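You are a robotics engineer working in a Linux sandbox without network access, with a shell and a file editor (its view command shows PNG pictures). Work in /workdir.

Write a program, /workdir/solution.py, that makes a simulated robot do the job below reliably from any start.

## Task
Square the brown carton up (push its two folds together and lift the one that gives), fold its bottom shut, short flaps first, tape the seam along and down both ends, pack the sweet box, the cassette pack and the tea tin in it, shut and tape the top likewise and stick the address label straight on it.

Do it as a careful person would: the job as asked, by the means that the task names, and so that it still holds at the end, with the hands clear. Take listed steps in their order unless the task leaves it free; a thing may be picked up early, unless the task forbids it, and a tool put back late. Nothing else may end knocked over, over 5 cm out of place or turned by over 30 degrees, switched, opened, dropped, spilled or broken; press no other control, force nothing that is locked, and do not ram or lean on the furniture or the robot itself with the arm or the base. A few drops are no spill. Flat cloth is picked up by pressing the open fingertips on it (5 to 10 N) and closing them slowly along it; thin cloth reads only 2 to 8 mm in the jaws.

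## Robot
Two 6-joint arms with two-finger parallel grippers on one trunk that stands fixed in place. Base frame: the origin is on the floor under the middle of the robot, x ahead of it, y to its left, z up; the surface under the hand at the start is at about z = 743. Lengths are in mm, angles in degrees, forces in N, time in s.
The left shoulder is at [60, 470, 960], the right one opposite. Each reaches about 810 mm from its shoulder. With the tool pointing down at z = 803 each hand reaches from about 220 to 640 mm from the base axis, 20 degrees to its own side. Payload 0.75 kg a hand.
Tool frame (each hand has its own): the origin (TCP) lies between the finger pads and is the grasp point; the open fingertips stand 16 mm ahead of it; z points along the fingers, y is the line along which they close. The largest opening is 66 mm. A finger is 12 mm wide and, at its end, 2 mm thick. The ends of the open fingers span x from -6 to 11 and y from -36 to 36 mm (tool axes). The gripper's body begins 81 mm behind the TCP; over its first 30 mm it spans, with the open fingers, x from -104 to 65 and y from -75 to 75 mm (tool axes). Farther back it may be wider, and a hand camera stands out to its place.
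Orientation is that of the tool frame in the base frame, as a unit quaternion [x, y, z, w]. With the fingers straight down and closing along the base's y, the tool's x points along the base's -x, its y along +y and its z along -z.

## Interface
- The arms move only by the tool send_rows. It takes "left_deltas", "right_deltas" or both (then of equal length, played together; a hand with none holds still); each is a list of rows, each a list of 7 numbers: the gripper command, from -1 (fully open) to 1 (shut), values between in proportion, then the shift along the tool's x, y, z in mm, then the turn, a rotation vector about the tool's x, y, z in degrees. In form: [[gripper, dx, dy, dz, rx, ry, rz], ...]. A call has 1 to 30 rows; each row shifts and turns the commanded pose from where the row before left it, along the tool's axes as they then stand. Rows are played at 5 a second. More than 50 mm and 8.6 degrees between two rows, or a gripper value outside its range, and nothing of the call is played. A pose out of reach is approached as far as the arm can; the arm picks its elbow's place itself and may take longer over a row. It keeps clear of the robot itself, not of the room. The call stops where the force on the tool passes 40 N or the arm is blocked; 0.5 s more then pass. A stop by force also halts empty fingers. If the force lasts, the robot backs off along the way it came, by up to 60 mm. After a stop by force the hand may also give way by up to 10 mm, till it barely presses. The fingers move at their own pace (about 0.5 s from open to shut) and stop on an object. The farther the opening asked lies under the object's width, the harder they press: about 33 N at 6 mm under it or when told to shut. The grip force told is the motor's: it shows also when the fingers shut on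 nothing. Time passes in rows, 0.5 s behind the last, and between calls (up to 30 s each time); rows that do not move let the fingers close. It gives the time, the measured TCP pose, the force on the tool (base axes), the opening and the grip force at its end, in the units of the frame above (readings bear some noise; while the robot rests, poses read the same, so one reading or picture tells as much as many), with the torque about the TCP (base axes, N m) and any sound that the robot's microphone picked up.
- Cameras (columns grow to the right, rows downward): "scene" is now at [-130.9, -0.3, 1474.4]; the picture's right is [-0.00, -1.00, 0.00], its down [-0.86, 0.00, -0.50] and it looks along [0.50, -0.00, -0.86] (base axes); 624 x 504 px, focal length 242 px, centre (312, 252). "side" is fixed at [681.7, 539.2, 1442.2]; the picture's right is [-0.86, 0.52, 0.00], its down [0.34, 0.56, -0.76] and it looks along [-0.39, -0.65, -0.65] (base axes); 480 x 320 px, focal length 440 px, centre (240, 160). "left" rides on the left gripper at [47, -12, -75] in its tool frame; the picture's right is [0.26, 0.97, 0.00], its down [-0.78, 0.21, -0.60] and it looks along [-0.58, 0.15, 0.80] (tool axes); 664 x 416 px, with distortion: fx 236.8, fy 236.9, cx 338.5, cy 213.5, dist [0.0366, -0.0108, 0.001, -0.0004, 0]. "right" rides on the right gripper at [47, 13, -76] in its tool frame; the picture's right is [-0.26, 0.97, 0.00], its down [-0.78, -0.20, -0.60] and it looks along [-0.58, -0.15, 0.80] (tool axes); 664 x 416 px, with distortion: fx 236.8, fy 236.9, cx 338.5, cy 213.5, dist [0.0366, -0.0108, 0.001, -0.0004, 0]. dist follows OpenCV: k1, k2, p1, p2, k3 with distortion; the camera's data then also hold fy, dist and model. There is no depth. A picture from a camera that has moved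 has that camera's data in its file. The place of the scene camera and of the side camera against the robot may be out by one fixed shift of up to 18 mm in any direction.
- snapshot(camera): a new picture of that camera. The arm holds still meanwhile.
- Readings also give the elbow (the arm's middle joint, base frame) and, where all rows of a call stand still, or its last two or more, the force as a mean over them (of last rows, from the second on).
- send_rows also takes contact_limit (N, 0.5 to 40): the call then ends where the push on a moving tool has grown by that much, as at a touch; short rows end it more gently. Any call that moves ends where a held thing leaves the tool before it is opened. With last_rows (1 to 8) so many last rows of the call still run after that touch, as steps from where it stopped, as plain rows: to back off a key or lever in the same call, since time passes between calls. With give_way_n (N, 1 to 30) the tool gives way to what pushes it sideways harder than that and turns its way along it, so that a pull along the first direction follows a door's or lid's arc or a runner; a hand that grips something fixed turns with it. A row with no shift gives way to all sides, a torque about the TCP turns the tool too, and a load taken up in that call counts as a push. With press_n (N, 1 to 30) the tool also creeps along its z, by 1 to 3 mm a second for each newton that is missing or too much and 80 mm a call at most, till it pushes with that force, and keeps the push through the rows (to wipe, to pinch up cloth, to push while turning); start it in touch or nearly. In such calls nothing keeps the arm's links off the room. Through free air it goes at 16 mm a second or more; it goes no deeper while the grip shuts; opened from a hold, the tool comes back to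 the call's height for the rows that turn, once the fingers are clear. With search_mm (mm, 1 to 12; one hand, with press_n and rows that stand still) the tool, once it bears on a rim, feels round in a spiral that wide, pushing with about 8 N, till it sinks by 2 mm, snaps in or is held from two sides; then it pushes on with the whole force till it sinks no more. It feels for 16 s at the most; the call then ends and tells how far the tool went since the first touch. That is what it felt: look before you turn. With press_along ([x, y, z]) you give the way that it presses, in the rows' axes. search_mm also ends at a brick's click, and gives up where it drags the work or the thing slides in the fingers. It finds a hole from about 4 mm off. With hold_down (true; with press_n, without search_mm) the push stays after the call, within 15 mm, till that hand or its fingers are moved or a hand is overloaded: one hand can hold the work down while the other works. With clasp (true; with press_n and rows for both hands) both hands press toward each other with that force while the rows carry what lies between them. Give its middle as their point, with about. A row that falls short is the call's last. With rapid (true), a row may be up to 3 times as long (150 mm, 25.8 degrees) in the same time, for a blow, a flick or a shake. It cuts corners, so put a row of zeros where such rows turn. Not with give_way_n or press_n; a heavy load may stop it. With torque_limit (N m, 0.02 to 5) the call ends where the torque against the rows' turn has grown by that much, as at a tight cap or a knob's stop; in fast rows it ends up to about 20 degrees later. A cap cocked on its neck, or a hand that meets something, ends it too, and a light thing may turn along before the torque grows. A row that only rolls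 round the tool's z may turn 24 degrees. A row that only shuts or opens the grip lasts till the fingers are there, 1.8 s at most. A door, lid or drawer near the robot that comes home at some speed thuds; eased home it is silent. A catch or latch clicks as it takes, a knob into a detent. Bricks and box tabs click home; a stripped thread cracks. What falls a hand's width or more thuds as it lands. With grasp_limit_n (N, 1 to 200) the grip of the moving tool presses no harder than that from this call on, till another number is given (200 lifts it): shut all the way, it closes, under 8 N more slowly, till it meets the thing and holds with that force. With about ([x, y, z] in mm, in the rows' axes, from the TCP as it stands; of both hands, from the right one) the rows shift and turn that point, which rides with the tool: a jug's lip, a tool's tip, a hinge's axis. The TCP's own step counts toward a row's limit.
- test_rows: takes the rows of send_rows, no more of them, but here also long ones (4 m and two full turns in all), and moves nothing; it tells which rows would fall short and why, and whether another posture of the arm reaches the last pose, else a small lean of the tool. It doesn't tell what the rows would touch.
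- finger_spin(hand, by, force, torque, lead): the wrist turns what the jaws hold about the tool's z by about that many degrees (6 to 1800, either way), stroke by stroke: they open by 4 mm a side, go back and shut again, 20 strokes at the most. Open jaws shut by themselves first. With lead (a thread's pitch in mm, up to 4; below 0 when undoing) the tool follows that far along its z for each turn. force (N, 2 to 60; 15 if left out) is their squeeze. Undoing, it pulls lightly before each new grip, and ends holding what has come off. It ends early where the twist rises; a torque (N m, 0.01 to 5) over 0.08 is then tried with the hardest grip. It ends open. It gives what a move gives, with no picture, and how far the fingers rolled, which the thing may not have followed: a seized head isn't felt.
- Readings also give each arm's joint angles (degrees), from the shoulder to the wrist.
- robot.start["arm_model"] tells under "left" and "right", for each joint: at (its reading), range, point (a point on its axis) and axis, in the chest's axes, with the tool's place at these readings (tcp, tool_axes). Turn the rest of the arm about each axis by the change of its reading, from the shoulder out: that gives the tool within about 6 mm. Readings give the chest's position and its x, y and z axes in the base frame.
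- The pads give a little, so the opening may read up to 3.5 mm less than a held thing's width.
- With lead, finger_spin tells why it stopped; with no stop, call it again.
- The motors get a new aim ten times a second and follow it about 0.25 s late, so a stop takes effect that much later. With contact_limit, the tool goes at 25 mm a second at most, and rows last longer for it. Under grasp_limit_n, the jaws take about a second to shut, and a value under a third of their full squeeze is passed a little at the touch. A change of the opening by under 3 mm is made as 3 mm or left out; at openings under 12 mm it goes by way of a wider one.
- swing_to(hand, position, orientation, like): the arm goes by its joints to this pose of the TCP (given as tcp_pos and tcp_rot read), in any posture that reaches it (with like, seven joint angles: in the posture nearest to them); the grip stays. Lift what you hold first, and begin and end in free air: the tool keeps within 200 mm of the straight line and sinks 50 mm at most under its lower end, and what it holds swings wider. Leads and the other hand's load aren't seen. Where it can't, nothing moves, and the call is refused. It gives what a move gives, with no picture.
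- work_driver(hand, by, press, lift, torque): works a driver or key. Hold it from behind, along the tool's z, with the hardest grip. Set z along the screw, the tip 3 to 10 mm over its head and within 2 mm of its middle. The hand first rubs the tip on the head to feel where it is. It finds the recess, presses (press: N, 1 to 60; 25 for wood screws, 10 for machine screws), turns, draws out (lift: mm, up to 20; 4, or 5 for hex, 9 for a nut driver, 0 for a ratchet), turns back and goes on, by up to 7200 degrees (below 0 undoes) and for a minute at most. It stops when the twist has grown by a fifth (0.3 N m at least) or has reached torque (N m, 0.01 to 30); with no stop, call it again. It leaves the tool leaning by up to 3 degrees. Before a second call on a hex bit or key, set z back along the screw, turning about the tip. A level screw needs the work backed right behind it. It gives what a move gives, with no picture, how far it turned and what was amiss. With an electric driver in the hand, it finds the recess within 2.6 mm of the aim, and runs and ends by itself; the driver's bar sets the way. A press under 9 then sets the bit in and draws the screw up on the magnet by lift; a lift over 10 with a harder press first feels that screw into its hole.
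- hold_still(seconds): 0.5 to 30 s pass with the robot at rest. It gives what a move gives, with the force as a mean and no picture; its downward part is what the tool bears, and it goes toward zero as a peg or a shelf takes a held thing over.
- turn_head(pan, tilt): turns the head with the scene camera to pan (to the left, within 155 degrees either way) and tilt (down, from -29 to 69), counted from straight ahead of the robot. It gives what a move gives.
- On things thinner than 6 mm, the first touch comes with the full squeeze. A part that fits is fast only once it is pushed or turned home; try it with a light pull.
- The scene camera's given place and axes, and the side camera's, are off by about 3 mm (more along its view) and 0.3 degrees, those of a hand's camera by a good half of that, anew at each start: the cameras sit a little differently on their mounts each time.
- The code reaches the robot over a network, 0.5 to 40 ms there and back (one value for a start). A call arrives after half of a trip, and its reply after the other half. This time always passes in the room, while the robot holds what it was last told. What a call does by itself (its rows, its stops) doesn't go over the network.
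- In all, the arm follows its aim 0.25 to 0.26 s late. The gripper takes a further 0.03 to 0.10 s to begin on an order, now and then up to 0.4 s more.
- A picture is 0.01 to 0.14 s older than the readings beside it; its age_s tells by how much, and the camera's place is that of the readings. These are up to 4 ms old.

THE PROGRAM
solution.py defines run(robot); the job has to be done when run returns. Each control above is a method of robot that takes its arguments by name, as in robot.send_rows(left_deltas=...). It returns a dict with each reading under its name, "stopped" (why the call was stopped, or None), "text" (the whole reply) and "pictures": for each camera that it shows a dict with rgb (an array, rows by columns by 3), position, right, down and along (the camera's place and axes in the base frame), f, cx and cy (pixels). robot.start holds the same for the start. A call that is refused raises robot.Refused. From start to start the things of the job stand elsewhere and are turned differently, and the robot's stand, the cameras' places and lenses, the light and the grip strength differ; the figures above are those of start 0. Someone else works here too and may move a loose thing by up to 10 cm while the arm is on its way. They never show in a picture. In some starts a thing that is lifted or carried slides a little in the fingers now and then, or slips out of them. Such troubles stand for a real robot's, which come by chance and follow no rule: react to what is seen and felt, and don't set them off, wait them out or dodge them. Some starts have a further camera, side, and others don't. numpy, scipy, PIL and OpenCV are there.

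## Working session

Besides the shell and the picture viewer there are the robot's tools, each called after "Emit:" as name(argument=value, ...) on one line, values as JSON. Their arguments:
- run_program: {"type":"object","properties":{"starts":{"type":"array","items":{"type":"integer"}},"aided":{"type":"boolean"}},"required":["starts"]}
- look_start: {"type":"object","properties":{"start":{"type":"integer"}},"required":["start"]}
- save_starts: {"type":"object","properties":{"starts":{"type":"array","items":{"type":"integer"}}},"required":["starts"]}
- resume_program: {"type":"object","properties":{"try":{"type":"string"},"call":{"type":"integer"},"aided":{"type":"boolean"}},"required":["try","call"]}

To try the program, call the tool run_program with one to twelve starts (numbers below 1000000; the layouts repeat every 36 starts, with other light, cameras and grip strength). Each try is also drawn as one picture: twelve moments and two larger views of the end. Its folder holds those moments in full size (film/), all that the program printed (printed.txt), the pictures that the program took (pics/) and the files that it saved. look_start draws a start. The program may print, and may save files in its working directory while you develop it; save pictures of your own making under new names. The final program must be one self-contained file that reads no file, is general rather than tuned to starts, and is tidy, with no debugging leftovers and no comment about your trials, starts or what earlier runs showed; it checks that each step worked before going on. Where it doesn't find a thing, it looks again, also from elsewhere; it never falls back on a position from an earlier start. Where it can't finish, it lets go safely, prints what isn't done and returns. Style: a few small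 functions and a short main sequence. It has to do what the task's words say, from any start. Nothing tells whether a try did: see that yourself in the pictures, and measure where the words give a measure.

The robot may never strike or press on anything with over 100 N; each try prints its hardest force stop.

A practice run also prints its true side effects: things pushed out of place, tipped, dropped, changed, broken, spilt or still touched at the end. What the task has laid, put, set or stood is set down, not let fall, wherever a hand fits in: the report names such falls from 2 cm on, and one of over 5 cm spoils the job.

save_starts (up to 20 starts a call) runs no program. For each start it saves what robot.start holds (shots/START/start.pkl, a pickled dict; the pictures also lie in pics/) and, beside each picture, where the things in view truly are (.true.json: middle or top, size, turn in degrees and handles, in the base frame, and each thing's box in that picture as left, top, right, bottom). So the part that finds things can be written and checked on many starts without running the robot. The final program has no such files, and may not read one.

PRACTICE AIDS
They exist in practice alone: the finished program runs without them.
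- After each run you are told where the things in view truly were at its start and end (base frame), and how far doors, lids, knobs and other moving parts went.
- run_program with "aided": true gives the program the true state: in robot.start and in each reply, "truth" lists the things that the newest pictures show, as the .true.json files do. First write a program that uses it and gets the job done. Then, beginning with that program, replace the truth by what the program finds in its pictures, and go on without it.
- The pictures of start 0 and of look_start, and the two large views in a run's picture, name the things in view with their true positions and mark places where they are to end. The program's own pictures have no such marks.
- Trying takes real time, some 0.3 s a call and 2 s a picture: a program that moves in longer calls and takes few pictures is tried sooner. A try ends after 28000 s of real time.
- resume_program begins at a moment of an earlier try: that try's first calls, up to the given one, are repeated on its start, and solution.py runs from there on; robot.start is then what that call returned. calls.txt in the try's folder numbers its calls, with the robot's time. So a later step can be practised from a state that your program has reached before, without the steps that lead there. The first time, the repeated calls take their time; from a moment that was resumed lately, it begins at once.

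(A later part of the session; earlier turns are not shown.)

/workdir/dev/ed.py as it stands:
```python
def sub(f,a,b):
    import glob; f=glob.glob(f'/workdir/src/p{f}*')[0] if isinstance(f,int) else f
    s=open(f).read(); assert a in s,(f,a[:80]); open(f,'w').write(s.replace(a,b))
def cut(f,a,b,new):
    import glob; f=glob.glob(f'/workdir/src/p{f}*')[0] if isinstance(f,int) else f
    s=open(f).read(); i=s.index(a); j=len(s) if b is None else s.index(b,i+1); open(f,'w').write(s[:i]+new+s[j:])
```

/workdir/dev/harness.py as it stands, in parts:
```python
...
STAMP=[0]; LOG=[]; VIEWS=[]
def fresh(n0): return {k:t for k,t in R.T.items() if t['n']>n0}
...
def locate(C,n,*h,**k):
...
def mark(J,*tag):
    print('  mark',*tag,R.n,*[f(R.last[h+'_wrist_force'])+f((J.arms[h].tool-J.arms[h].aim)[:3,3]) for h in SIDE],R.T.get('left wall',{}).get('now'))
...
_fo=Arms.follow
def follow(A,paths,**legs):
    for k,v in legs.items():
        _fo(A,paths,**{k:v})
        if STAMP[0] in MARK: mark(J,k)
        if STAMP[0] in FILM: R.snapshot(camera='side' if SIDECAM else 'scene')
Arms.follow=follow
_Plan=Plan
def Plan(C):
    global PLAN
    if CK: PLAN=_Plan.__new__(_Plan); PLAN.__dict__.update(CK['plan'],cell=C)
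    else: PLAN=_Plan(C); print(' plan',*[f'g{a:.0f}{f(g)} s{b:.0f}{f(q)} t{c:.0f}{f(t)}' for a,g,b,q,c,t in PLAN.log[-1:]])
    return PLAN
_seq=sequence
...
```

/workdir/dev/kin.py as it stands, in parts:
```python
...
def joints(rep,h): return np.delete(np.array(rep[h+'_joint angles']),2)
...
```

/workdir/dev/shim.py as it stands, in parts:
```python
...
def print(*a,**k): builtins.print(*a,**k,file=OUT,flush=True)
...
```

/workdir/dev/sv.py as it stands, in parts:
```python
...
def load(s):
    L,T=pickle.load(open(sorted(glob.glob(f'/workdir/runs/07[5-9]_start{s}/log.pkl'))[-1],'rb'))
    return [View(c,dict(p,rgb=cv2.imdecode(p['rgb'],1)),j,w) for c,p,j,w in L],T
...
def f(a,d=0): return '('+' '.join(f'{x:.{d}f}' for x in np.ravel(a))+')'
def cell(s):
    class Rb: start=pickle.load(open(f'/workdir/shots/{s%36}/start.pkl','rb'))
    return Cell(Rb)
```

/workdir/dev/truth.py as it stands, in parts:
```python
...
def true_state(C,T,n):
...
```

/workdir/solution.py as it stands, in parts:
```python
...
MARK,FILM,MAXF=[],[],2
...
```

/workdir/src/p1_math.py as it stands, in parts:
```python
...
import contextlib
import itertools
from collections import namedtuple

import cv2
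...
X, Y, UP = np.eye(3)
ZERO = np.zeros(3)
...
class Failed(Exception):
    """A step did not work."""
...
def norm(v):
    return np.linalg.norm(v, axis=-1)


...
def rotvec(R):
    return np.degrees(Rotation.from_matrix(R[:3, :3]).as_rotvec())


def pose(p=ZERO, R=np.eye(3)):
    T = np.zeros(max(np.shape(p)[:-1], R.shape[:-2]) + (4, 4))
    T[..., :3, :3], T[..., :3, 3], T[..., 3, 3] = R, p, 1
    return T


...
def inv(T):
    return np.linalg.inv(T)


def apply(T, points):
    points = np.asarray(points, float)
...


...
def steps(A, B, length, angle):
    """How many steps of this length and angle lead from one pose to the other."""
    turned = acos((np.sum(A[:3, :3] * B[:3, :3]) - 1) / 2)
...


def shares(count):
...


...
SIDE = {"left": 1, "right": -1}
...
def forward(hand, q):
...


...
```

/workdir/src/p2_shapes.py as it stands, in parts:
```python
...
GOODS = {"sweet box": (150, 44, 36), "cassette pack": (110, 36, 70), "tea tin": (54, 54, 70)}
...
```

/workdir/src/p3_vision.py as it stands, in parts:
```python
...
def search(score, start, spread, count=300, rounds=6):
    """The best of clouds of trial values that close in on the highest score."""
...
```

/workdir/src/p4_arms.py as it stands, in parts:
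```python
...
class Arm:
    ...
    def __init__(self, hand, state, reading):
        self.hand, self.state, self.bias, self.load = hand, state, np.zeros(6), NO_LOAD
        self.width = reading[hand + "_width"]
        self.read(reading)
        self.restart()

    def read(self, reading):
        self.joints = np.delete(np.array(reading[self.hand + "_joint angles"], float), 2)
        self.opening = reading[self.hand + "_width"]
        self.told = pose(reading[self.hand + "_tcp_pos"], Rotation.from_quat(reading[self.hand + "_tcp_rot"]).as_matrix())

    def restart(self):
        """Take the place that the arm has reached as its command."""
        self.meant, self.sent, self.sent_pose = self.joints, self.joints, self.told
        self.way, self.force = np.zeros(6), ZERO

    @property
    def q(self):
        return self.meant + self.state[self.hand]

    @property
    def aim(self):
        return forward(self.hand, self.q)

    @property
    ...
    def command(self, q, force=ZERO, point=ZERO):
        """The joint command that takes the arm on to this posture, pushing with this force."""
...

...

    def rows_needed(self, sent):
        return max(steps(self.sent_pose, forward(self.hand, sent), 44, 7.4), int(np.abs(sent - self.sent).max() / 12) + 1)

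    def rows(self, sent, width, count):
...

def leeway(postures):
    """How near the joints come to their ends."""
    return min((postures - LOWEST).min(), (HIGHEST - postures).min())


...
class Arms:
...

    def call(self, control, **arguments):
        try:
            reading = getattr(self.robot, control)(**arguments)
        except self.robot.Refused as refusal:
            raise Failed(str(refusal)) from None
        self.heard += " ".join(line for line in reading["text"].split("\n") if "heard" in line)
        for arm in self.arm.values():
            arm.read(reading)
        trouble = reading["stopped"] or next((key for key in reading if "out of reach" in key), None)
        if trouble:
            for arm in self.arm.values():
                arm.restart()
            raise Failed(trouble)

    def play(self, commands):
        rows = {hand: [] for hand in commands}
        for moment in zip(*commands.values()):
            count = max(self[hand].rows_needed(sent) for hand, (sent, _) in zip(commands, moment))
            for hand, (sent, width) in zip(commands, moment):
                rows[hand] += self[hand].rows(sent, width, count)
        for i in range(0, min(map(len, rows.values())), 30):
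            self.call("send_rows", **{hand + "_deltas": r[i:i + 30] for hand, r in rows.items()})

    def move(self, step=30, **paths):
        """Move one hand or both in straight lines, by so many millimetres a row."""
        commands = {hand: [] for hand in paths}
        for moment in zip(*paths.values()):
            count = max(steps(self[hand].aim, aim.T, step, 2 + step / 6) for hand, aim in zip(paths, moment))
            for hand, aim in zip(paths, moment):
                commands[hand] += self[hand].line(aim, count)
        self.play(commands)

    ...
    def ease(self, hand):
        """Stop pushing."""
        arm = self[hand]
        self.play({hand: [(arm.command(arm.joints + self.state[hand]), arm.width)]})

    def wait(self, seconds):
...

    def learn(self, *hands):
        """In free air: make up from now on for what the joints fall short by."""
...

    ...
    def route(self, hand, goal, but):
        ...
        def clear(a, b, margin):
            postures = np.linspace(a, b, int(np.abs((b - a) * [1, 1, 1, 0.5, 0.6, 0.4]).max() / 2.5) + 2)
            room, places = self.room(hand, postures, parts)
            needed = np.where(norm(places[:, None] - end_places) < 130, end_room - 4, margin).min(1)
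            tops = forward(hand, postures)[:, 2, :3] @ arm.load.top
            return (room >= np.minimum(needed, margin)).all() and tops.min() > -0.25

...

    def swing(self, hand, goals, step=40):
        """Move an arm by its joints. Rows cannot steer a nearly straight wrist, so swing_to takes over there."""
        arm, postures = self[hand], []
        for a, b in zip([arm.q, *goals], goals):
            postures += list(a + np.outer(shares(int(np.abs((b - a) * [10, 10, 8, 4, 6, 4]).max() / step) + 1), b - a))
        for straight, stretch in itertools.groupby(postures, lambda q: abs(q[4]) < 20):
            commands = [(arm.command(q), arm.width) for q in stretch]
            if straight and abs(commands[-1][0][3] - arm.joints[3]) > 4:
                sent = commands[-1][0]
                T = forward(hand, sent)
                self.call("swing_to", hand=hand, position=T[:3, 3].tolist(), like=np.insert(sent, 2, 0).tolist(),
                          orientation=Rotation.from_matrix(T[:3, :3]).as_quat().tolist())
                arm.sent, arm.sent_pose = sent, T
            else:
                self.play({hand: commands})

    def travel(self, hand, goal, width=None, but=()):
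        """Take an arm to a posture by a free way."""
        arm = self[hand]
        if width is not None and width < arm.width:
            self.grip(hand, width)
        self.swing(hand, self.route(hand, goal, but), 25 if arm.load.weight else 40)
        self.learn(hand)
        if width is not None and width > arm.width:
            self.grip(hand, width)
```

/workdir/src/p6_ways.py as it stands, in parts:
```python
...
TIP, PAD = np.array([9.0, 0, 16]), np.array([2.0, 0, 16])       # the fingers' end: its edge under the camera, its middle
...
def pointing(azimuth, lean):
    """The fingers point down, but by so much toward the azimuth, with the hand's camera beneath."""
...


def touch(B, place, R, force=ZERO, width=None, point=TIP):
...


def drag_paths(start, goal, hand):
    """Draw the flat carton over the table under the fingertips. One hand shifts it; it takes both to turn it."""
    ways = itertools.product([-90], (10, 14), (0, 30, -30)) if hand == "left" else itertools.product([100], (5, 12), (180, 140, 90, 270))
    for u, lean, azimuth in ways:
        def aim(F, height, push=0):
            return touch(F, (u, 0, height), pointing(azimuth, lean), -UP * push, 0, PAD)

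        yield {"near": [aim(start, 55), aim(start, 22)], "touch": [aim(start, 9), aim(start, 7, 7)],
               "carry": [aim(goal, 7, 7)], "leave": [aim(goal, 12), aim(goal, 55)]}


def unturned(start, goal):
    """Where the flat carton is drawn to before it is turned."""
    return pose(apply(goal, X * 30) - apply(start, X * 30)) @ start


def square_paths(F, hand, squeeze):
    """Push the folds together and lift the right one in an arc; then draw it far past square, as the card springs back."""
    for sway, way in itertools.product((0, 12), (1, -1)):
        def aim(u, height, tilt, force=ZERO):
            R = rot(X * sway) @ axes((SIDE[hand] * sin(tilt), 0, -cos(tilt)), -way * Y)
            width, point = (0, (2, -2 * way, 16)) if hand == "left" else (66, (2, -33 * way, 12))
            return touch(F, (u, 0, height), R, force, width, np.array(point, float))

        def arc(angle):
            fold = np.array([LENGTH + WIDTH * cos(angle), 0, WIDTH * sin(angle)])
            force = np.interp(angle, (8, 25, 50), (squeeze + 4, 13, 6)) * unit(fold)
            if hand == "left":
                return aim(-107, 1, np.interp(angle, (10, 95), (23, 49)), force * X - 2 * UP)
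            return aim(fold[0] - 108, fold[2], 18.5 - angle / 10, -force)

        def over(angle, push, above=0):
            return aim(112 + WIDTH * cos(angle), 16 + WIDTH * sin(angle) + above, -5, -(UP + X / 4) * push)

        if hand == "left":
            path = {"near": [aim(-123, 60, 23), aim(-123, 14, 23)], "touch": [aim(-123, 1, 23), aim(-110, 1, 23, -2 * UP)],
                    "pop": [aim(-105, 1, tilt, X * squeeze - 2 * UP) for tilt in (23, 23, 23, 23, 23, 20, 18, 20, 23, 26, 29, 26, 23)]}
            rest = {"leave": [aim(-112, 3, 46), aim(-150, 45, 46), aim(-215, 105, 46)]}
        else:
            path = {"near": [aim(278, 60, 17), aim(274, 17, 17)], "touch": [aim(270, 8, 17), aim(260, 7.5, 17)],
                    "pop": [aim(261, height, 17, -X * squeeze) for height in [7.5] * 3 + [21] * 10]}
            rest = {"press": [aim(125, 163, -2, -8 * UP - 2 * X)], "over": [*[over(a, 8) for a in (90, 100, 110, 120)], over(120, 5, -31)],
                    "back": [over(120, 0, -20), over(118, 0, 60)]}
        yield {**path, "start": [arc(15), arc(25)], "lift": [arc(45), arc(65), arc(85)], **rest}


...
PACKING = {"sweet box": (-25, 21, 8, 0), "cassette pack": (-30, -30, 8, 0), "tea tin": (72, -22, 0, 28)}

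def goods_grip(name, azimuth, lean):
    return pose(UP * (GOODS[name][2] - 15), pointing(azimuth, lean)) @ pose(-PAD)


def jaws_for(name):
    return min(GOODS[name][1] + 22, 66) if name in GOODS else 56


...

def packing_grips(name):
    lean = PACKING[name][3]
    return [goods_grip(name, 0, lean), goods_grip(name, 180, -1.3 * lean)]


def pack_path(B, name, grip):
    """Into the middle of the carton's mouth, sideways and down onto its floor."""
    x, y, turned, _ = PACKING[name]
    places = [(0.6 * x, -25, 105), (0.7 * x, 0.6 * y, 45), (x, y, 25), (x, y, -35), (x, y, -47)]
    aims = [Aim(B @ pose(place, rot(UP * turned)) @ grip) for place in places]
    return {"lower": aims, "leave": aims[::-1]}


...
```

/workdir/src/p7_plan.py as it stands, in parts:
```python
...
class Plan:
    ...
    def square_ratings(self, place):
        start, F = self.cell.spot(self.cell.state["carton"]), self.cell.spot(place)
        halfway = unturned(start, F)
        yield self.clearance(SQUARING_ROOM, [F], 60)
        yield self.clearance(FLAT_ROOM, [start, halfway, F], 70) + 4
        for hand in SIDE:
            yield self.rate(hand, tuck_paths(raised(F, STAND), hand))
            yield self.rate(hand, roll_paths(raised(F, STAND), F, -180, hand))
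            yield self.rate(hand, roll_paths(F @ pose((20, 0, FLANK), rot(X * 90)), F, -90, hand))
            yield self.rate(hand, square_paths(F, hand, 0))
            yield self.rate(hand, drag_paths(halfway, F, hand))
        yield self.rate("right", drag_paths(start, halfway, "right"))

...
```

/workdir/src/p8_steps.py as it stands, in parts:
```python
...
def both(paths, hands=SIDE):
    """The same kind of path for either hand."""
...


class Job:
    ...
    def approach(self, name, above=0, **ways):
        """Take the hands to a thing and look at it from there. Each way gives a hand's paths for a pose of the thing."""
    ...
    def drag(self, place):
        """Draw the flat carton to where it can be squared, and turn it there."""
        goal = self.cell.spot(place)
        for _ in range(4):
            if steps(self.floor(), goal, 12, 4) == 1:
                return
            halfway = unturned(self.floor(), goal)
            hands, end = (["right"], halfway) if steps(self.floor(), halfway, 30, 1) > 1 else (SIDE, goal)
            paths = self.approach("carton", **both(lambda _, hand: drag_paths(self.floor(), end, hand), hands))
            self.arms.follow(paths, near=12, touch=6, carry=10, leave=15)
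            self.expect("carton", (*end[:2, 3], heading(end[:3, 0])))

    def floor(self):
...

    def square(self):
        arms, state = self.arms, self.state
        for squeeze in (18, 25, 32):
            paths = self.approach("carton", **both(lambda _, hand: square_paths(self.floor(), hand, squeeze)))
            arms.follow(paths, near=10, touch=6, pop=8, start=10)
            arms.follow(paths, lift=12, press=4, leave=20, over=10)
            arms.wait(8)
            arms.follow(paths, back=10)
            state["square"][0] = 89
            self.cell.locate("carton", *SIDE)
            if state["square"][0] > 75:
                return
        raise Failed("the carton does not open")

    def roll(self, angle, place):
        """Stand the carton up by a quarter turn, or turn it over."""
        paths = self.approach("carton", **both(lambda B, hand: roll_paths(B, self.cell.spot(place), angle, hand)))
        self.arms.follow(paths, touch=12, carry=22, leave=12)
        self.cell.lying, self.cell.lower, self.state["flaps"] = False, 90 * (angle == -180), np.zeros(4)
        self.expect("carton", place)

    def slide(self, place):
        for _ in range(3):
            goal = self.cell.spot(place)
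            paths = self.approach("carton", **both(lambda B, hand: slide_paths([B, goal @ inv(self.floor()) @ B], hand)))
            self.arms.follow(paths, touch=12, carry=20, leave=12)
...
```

```bash
cd /workdir && ./outs
```

```text
== 078_start5
0:survey@1  dz (-1.2)
 plan g11(496 -459 35) s6(380 -105 -90) t4(410 -110 -40)
1:shelve@49 2:shelve@67 3:shelve@85 4:shove_gun@104 5:drag@106   o16 carto (2) (0 0 0 0) (380 -105 -61) 
  o18 carto (2) (0 0 0 0) (382 -107 -83) 
6:square@142   o22 carto (92) (0 0 0 0) (378 -134 -87) 
7:roll@161   o24 carto (86) (0 0 0 0) (378 -105 -86) 
8:tuck@178 9:slide@191   o26 carto (87) (-1 98 -1 97) (375 -98 -88) 
  o27 carto (90) (-1 91 -1 87) (406 -102 -41) 
10:shut_bottom@204 11:tape@215 FAILED it found no way there; nothing moved tape approach reach
FAILED it found no way there; nothing moved tape approach reach
FAILED it found no way there; nothing moved tape approach reach
KeyError('too many failures') [('run', 1673), ('run', 1539), ('attempt', 1532), ('let_go', 1636)]
cpu 31 t 454.4
== 078_start11
0:survey@1  dz (1.8) feed(-4 0 0)
 plan g11(490 -342 27) s6(355 -5 -90) t8(410 -110 -40)
1:shelve@51 2:shelve@69   o7 held sweet err (-3 3 -5) 0
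  o8 held sweet err (-5 -1 -4) 0
3:shelve@88    !! 95 stopped in row 5 (left hand): the held thing left the tool; the commanded pose is now [-0.7, 0.9, -0.5] [0.8, -0.8, 0.6]
FAILED stopped in row 5 (left hand): the held thing left the tool; the comman shelve pick rise
[114 thud]    !! 114 stopped in row 15 (left hand): the held thing left the tool; the commanded pose is no [3.5, -3.3, 1.4] [-0.9, 1.1, -1.4]
FAILED stopped in row 15 (left hand): the held thing left the tool; the comma shelve put reach
  o13 tea t (561 171 0) 
  o15 held tea t err (-3 2 -6) 2
[136 thud]    !! 136 stopped in row 8 (left hand): the held thing left the tool; the commanded pose is now [-2.4, 2.3, -2.0] [-1.2, 0.5, -2.4]
FAILED stopped in row 8 (left hand): the held thing left the tool; the comman shelve put reach
KeyError('too many failures') [('run', 1673), ('run', 1539), ('attempt', 1532), ('let_go', 1636)]
[140 thud] cpu 33 t 249.3
== 078_start16
0:survey@1  dz (0.4) tape(5 4 1) cart(4 3 0) leaf(2 4 0)
 plan g7(434 -523 0) s6(380 -130 -90) t8(410 -110 -40)
1:shelve@51 2:shelve@69 3:shelve@87   o12 held sweet err (-3 -4 -6) 1
4:shove_gun@106 5:drag@120   o18 carto (2) (0 0 0 0) (357 -137 -74) 
6:square@144    !! 155 stopped in row 12 (right hand): the arm was blocked; the commanded pose is now the me [-2.5, 3.5, 6.8] [2.0, 1.2, 1.1]
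FAILED stopped in row 12 (right hand): the arm was blocked; the commanded pos square follow follow
[160 thud]   o22 carto (2) (1 0 0 -1) (390 -118 -80) 
  o24 carto (92) (1 0 0 -1) (398 -147 -79) 
7:roll@185   o26 carto (85) (0 0 0 -1) (377 -131 -87) 
8:tuck@201    !! 210 stopped in row 3 (left hand): the held thing left the tool; the commanded pose is now [-1.9, 2.6, -0.6] [-1.3, 0.5, -0.9]
FAILED stopped in row 3 (left hand): the held thing left the tool; the comman tuck follow follow
   !! 214 stopped in row 5 (right hand): the held thing left the tool; the commanded pose is no [-4.1, 4.5, -4.7] [1.0, 4.1, 1.6]
[216 thud]    !! 216 stopped in row 8 (left hand): the held thing left the tool; the commanded pose is now [-1.7, 1.3, -1.3] [1.4, 1.2, 1.4]
  o28 carto (88) (-1 95 -1 87) (430 -259 -93) 
FAILED the left hand does not get at the carton tuck approach reach
KeyError('too many failures') [('run', 1673), ('run', 1539), ('attempt', 1532), ('let_go', 1636)]
cpu 32 t 368.7
== 078_start27
0:survey@1  dz (0.7)
 plan g12(601 -630 44) s6(405 -130 -90) t8(410 -110 -40)
1:shelve@51   o3 held casse err (2 0 6) 1
  o4 held casse err (1 0 8) 2
2:shelve@69 3:shelve@87   o12 held sweet err (0 0 6) 1
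4:shove_gun@104 5:drag@106   o16 carto (2) (0 0 0 0) (349 -206 -12) 
FAILED the left hand does not get at the carton drag approach reach
FAILED the left hand does not get at the carton drag approach reach
FAILED the left hand does not get at the carton drag approach reach
KeyError('too many failures') [('run', 1673), ('run', 1539), ('attempt', 1532), ('let_go', 1636)]
cpu 30 t 232.7
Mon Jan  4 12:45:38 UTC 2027
```

```bash
cd /workdir && python3 - <<'EOF'
exec(open('dev/ed.py').read())
cut(4,'    def call(','    def move(','''    def call(self, control, **arguments):
        """Gives why the call was stopped, where that does no harm."""
        try:
            reading = getattr(self.robot, control)(**arguments)
        except self.robot.Refused as refusal:
            raise Failed(str(refusal)) from None
        self.heard += " ".join(line for line in reading["text"].split("\\n") if "heard" in line)
        trouble = reading["stopped"] or next((key for key in reading if "out of reach" in key), None)
        for arm in self.arm.values():
            arm.read(reading)
            if trouble and arm.hand + "_deltas" in arguments:
                arm.restart()
        if trouble and not any(f"({hand} hand): the held thing left" in trouble and not self[hand].load.name for hand in SIDE):
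            raise Failed(trouble)
        return trouble

    def play(self, commands):
        """Send the hands' lists of joint commands and openings as rows."""
        moments, last = [], {hand: self[hand].sent for hand in commands}
        for moment in zip(*commands.values()):
            moment = dict(zip(commands, moment))
            count = max(rows_needed(hand, last[hand], sent) for hand, (sent, _) in moment.items())
            moments += [{hand: (last[hand] + share * (sent - last[hand]), width) for hand, (sent, width) in moment.items()}
                        for share in shares(count)]
            last = {hand: sent for hand, (sent, _) in moment.items()}
        while moments:
            stop = self.call("send_rows", **{hand + "_deltas": [self[hand].row(*m[hand]) for m in moments[:30]] for hand in commands})
            del moments[:max(int(re.search(r"\\d+", stop)[0]), 1) if stop else 30]

''')
cut(4,'    def rows_needed','def leeway','''    def row(self, sent, width):
        step = inv(self.sent_pose) @ forward(self.hand, sent)
        self.sent, self.sent_pose = sent, forward(self.hand, sent)
        return [float(v) for v in (np.clip(1 - width / 33, -1, 1), *step[:3, 3], *rotvec(step))]


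def rows_needed(hand, a, b):
    return max(steps(forward(hand, a), forward(hand, b), 40, 6.5), int(np.abs(b - a).max() / 12) + 1)


def glide(a, b, count):
    """Postures from one to another. Rows cannot roll the forearm while the wrist is nearly straight, so it waits there."""
    postures = np.linspace(a, b, count + 1)[1:]
    free = np.cumsum(np.clip(np.abs(postures[:, 4]) - 10, 0.2, 20))
    return postures + np.outer((b - a)[3] * (free / free[-1] - shares(count)), (0, 0, 0, 1, 0, -1))


''')
sub(1,'import itertools\n','import itertools\nimport re\n')
sub(4,'''            postures = np.linspace(a, b, int(np.abs((b - a) * [1, 1, 1, 0.5, 0.6, 0.4]).max() / 2.5) + 2)
''','''            if abs(b[3] - a[3]) > 20 + 7 * max(abs(a[4]) - 12, abs(b[4]) - 12, 0):
                return False
            postures = glide(a, b, int(np.abs((b - a) * [1, 1, 1, 0.5, 0.6, 0.4]).max() / 2.5) + 1)
''')
cut(4,'    def swing(','    def travel','''    def swing(self, hand, goals, step=40):
        """Move an arm by its joints."""
        arm, commands = self[hand], []
        for a, b in zip([arm.q, *goals], goals):
            commands += [(arm.command(q), arm.width) for q in glide(a, b, int(np.abs((b - a) * [10, 10, 8, 4, 6, 4]).max() / step) + 1)]
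        self.play({hand: commands})

''')
# a harmless stop must keep what is meant
sub(4,'''            if trouble and arm.hand + "_deltas" in arguments:
                arm.restart()
''','''            if trouble and arm.hand + "_deltas" in arguments:
                arm.sent, arm.sent_pose = arm.joints, arm.told
''')
cut(4,'        self.read(reading)\n        self.restart()','    def read','''        self.read(reading)
        self.meant, self.sent, self.sent_pose, self.way, self.force = self.joints, self.joints, self.told, np.zeros(6), ZERO

''')
cut(4,'    def restart','    @property','')
sub(4,'''        while moments:
            stop = self.call("send_rows", **{hand + "_deltas": [self[hand].row(*m[hand]) for m in moments[:30]] for hand in commands})
            del moments[:max(int(re.search(r"\\d+", stop)[0]), 1) if stop else 30]
''','''        for i in range(0, len(moments), 30):
            stop = self.call("send_rows", **{hand + "_deltas": [self[hand].row(*m[hand]) for m in moments[i:i + 30]] for hand in commands})
            if stop:
                done = i + int(re.search(r"\\d+", stop)[0])
                return self.play({hand: [m[hand] for m in moments[max(done - 1, 1):]] for hand in commands})
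''')
cut(6,'def drag_paths','def unturned','''def drag_paths(start, goal, hand, alone=False):
    """Draw the flat carton over the table under the fingertips. One hand alone leads it; it takes both to turn it."""
    way = apply(inv(start), goal[:3, 3])
    spot = X * 50 + way / norm(way / (80, 45, 1) + 1e-6) if alone else X * (-90 if hand == "left" else 95)
    for lean, azimuth in itertools.product((10, 14), (0, 30, -30) if hand == "left" else (180, 140, 90, 270)):
        def aim(F, height, push=0):
            return touch(F, spot + UP * height, pointing(azimuth, lean), -UP * push, 0, PAD)

        yield {"near": [aim(start, 55), aim(start, 22)], "touch": [aim(start, 9), aim(start, 7, 7)],
               "carry": [aim(goal, 7, 7)], "leave": [aim(goal, 12), aim(goal, 55)]}


''')
sub(8,'drag_paths(self.floor(), end, hand), hands','drag_paths(self.floor(), end, hand, end is halfway), hands')
sub(7,'drag_paths(start, halfway, "right")','drag_paths(start, halfway, "right", True)')
cut(6,'def goods_grip','def jaws_for','''def goods_grip(name, azimuth, lean, depth=13):
    return pose(UP * (GOODS[name][2] - depth), pointing(azimuth, lean)) @ pose(X * -2)


''')
cut(6,'def packing_grips','def pack_path','''def packing_grips(name):
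    """A low thing is held by the very fingertips, to keep the gripper's body over the carton's rim."""
    lean, depth = PACKING[name][3], min(GOODS[name][2] - 32, 13)
    return [goods_grip(name, 0, lean, depth), goods_grip(name, 180, -1.3 * lean, depth)]


''')
sub(6,'"start": [arc(15), arc(25)], "lift": [arc(45),','"start": [arc(15), arc(25), arc(36)], "lift": [arc(50),')
sub(6,'''"touch": [aim(-123, 1, 23), aim(-110, 1, 23, -2 * UP)],''','''"touch": [aim(-123, 1, 23), aim(-110, 1, 23, -2 * UP), *[aim(-105, 1, 23, X * squeeze - 2 * UP)] * 3],''')
sub(6,'(23, 23, 23, 23, 23, 20,','(23, 23, 20,')
sub(6,'aim(260, 7.5, 17)],','aim(260, 7.5, 17), *[aim(261, 7.5, 17, -X * squeeze)] * 3],')
sub(6,'[aim(261, height, 17, -X * squeeze) for height in [7.5] * 3 + [21] * 10]','[aim(261, 21, 17, -X * squeeze)] * 10')
cut(8,'    def square(','    def roll(','''    def square(self):
        arms, state = self.arms, self.state

        def span():
            return norm(np.subtract(*[apply(arms[hand].tool, paths[hand]["pop"][0].point) for hand in SIDE]))

        for squeeze in (20, 25, 30):
            paths = self.approach("carton", **both(lambda _, hand: square_paths(self.floor(), hand, squeeze)))
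            arms.follow(paths, near=10, touch=6)
            flat = span()
            arms.follow(paths, pop=8, start=10)
            print("span", f(flat), f(span()))
            if span() < flat - 9:
                break
            arms.move(10, **{hand: [*path["start"][::-1], path["touch"][1], *path["near"][::-1]] for hand, path in paths.items()})
        else:
            raise Failed("neither fold gives")
        arms.follow(paths, lift=12, press=4, leave=20, over=10)
        arms.wait(8)
        arms.follow(paths, back=10)
        state["square"][0] = 89
        state["carton"][:2] += 25 * self.floor()[:2, 0]
        self.cell.locate("carton", *SIDE)

''')
sub(4,'''        """Stop pushing."""
        arm = self[hand]
''','''        """Stop pushing, and let go of what is pinched."""
        arm = self[hand]
        if not arm.load.name and arm.width > 10:
            arm.width = max(arm.width, 50)
''')
sub('dev/harness.py',"        _fo(A,paths,**{k:v})\n","""        if STAMP[0] in FILM:
            P={h:p[k] for h,p in paths.items() if k in p}; n=len([*P.values()][0])
            for i in range(0,n,EVERY):
                A.move(v,**{h:p[i:i+EVERY] for h,p in P.items()}); n0=R.n; R.snapshot(camera='side' if SIDECAM else 'scene'); print(*map(f,true_state(J.cell,fresh(n0),'carton').values()),end=''); mark(J,k,i)
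            if k=='near': A.learn(*P)
            continue
        _fo(A,paths,**{k:v})
""")
sub('dev/harness.py',"        if STAMP[0] in FILM: R.snapshot(camera='side' if SIDECAM else 'scene')\n","")
sub('mk',"MAXF=3,","MAXF=3,EVERY=1,"); sub('mk',"\\nCK=None","\\nEVERY={o['EVERY']}\\nCK=None")
EOF
OMP_NUM_THREADS=1 timeout 300 python3 dev/dry2.py 27 16 5 11 | grep -v span; ./mk TRUTH=2 MAXF=0 CK=runs/078_start5/ck10.pkl STOP=11 FILM=10; sed -n '1,3p;202,206p' runs/078_start5/calls.txt
```

```text
27 FAIL 5 drag the left arm finds no free way (11 2 8) ['drag130', 'approach32', 'reach25']
16 ok (6 6 8) 9
5 ok (11 6 5) 7
11 ok (11 4 8) 7
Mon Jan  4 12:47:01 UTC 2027
resume at call 204
1 0.0 s snapshot
2 1.3 s turn_head
3 5.0 s send_rows
202 332.5 s snapshot
203 332.5 s snapshot
204 332.6 s snapshot
205 339.2 s send_rows
206 340.4 s send_rows
```

```bash
cd /workdir && wc -l src/*.py
```

```text
  172 src/p1_math.py
  109 src/p2_shapes.py
  202 src/p3_vision.py
  248 src/p4_arms.py
  143 src/p5_cell.py
  258 src/p6_ways.py
  100 src/p7_plan.py
  262 src/p8_steps.py
   48 src/p9_main.py
 1542 total
```

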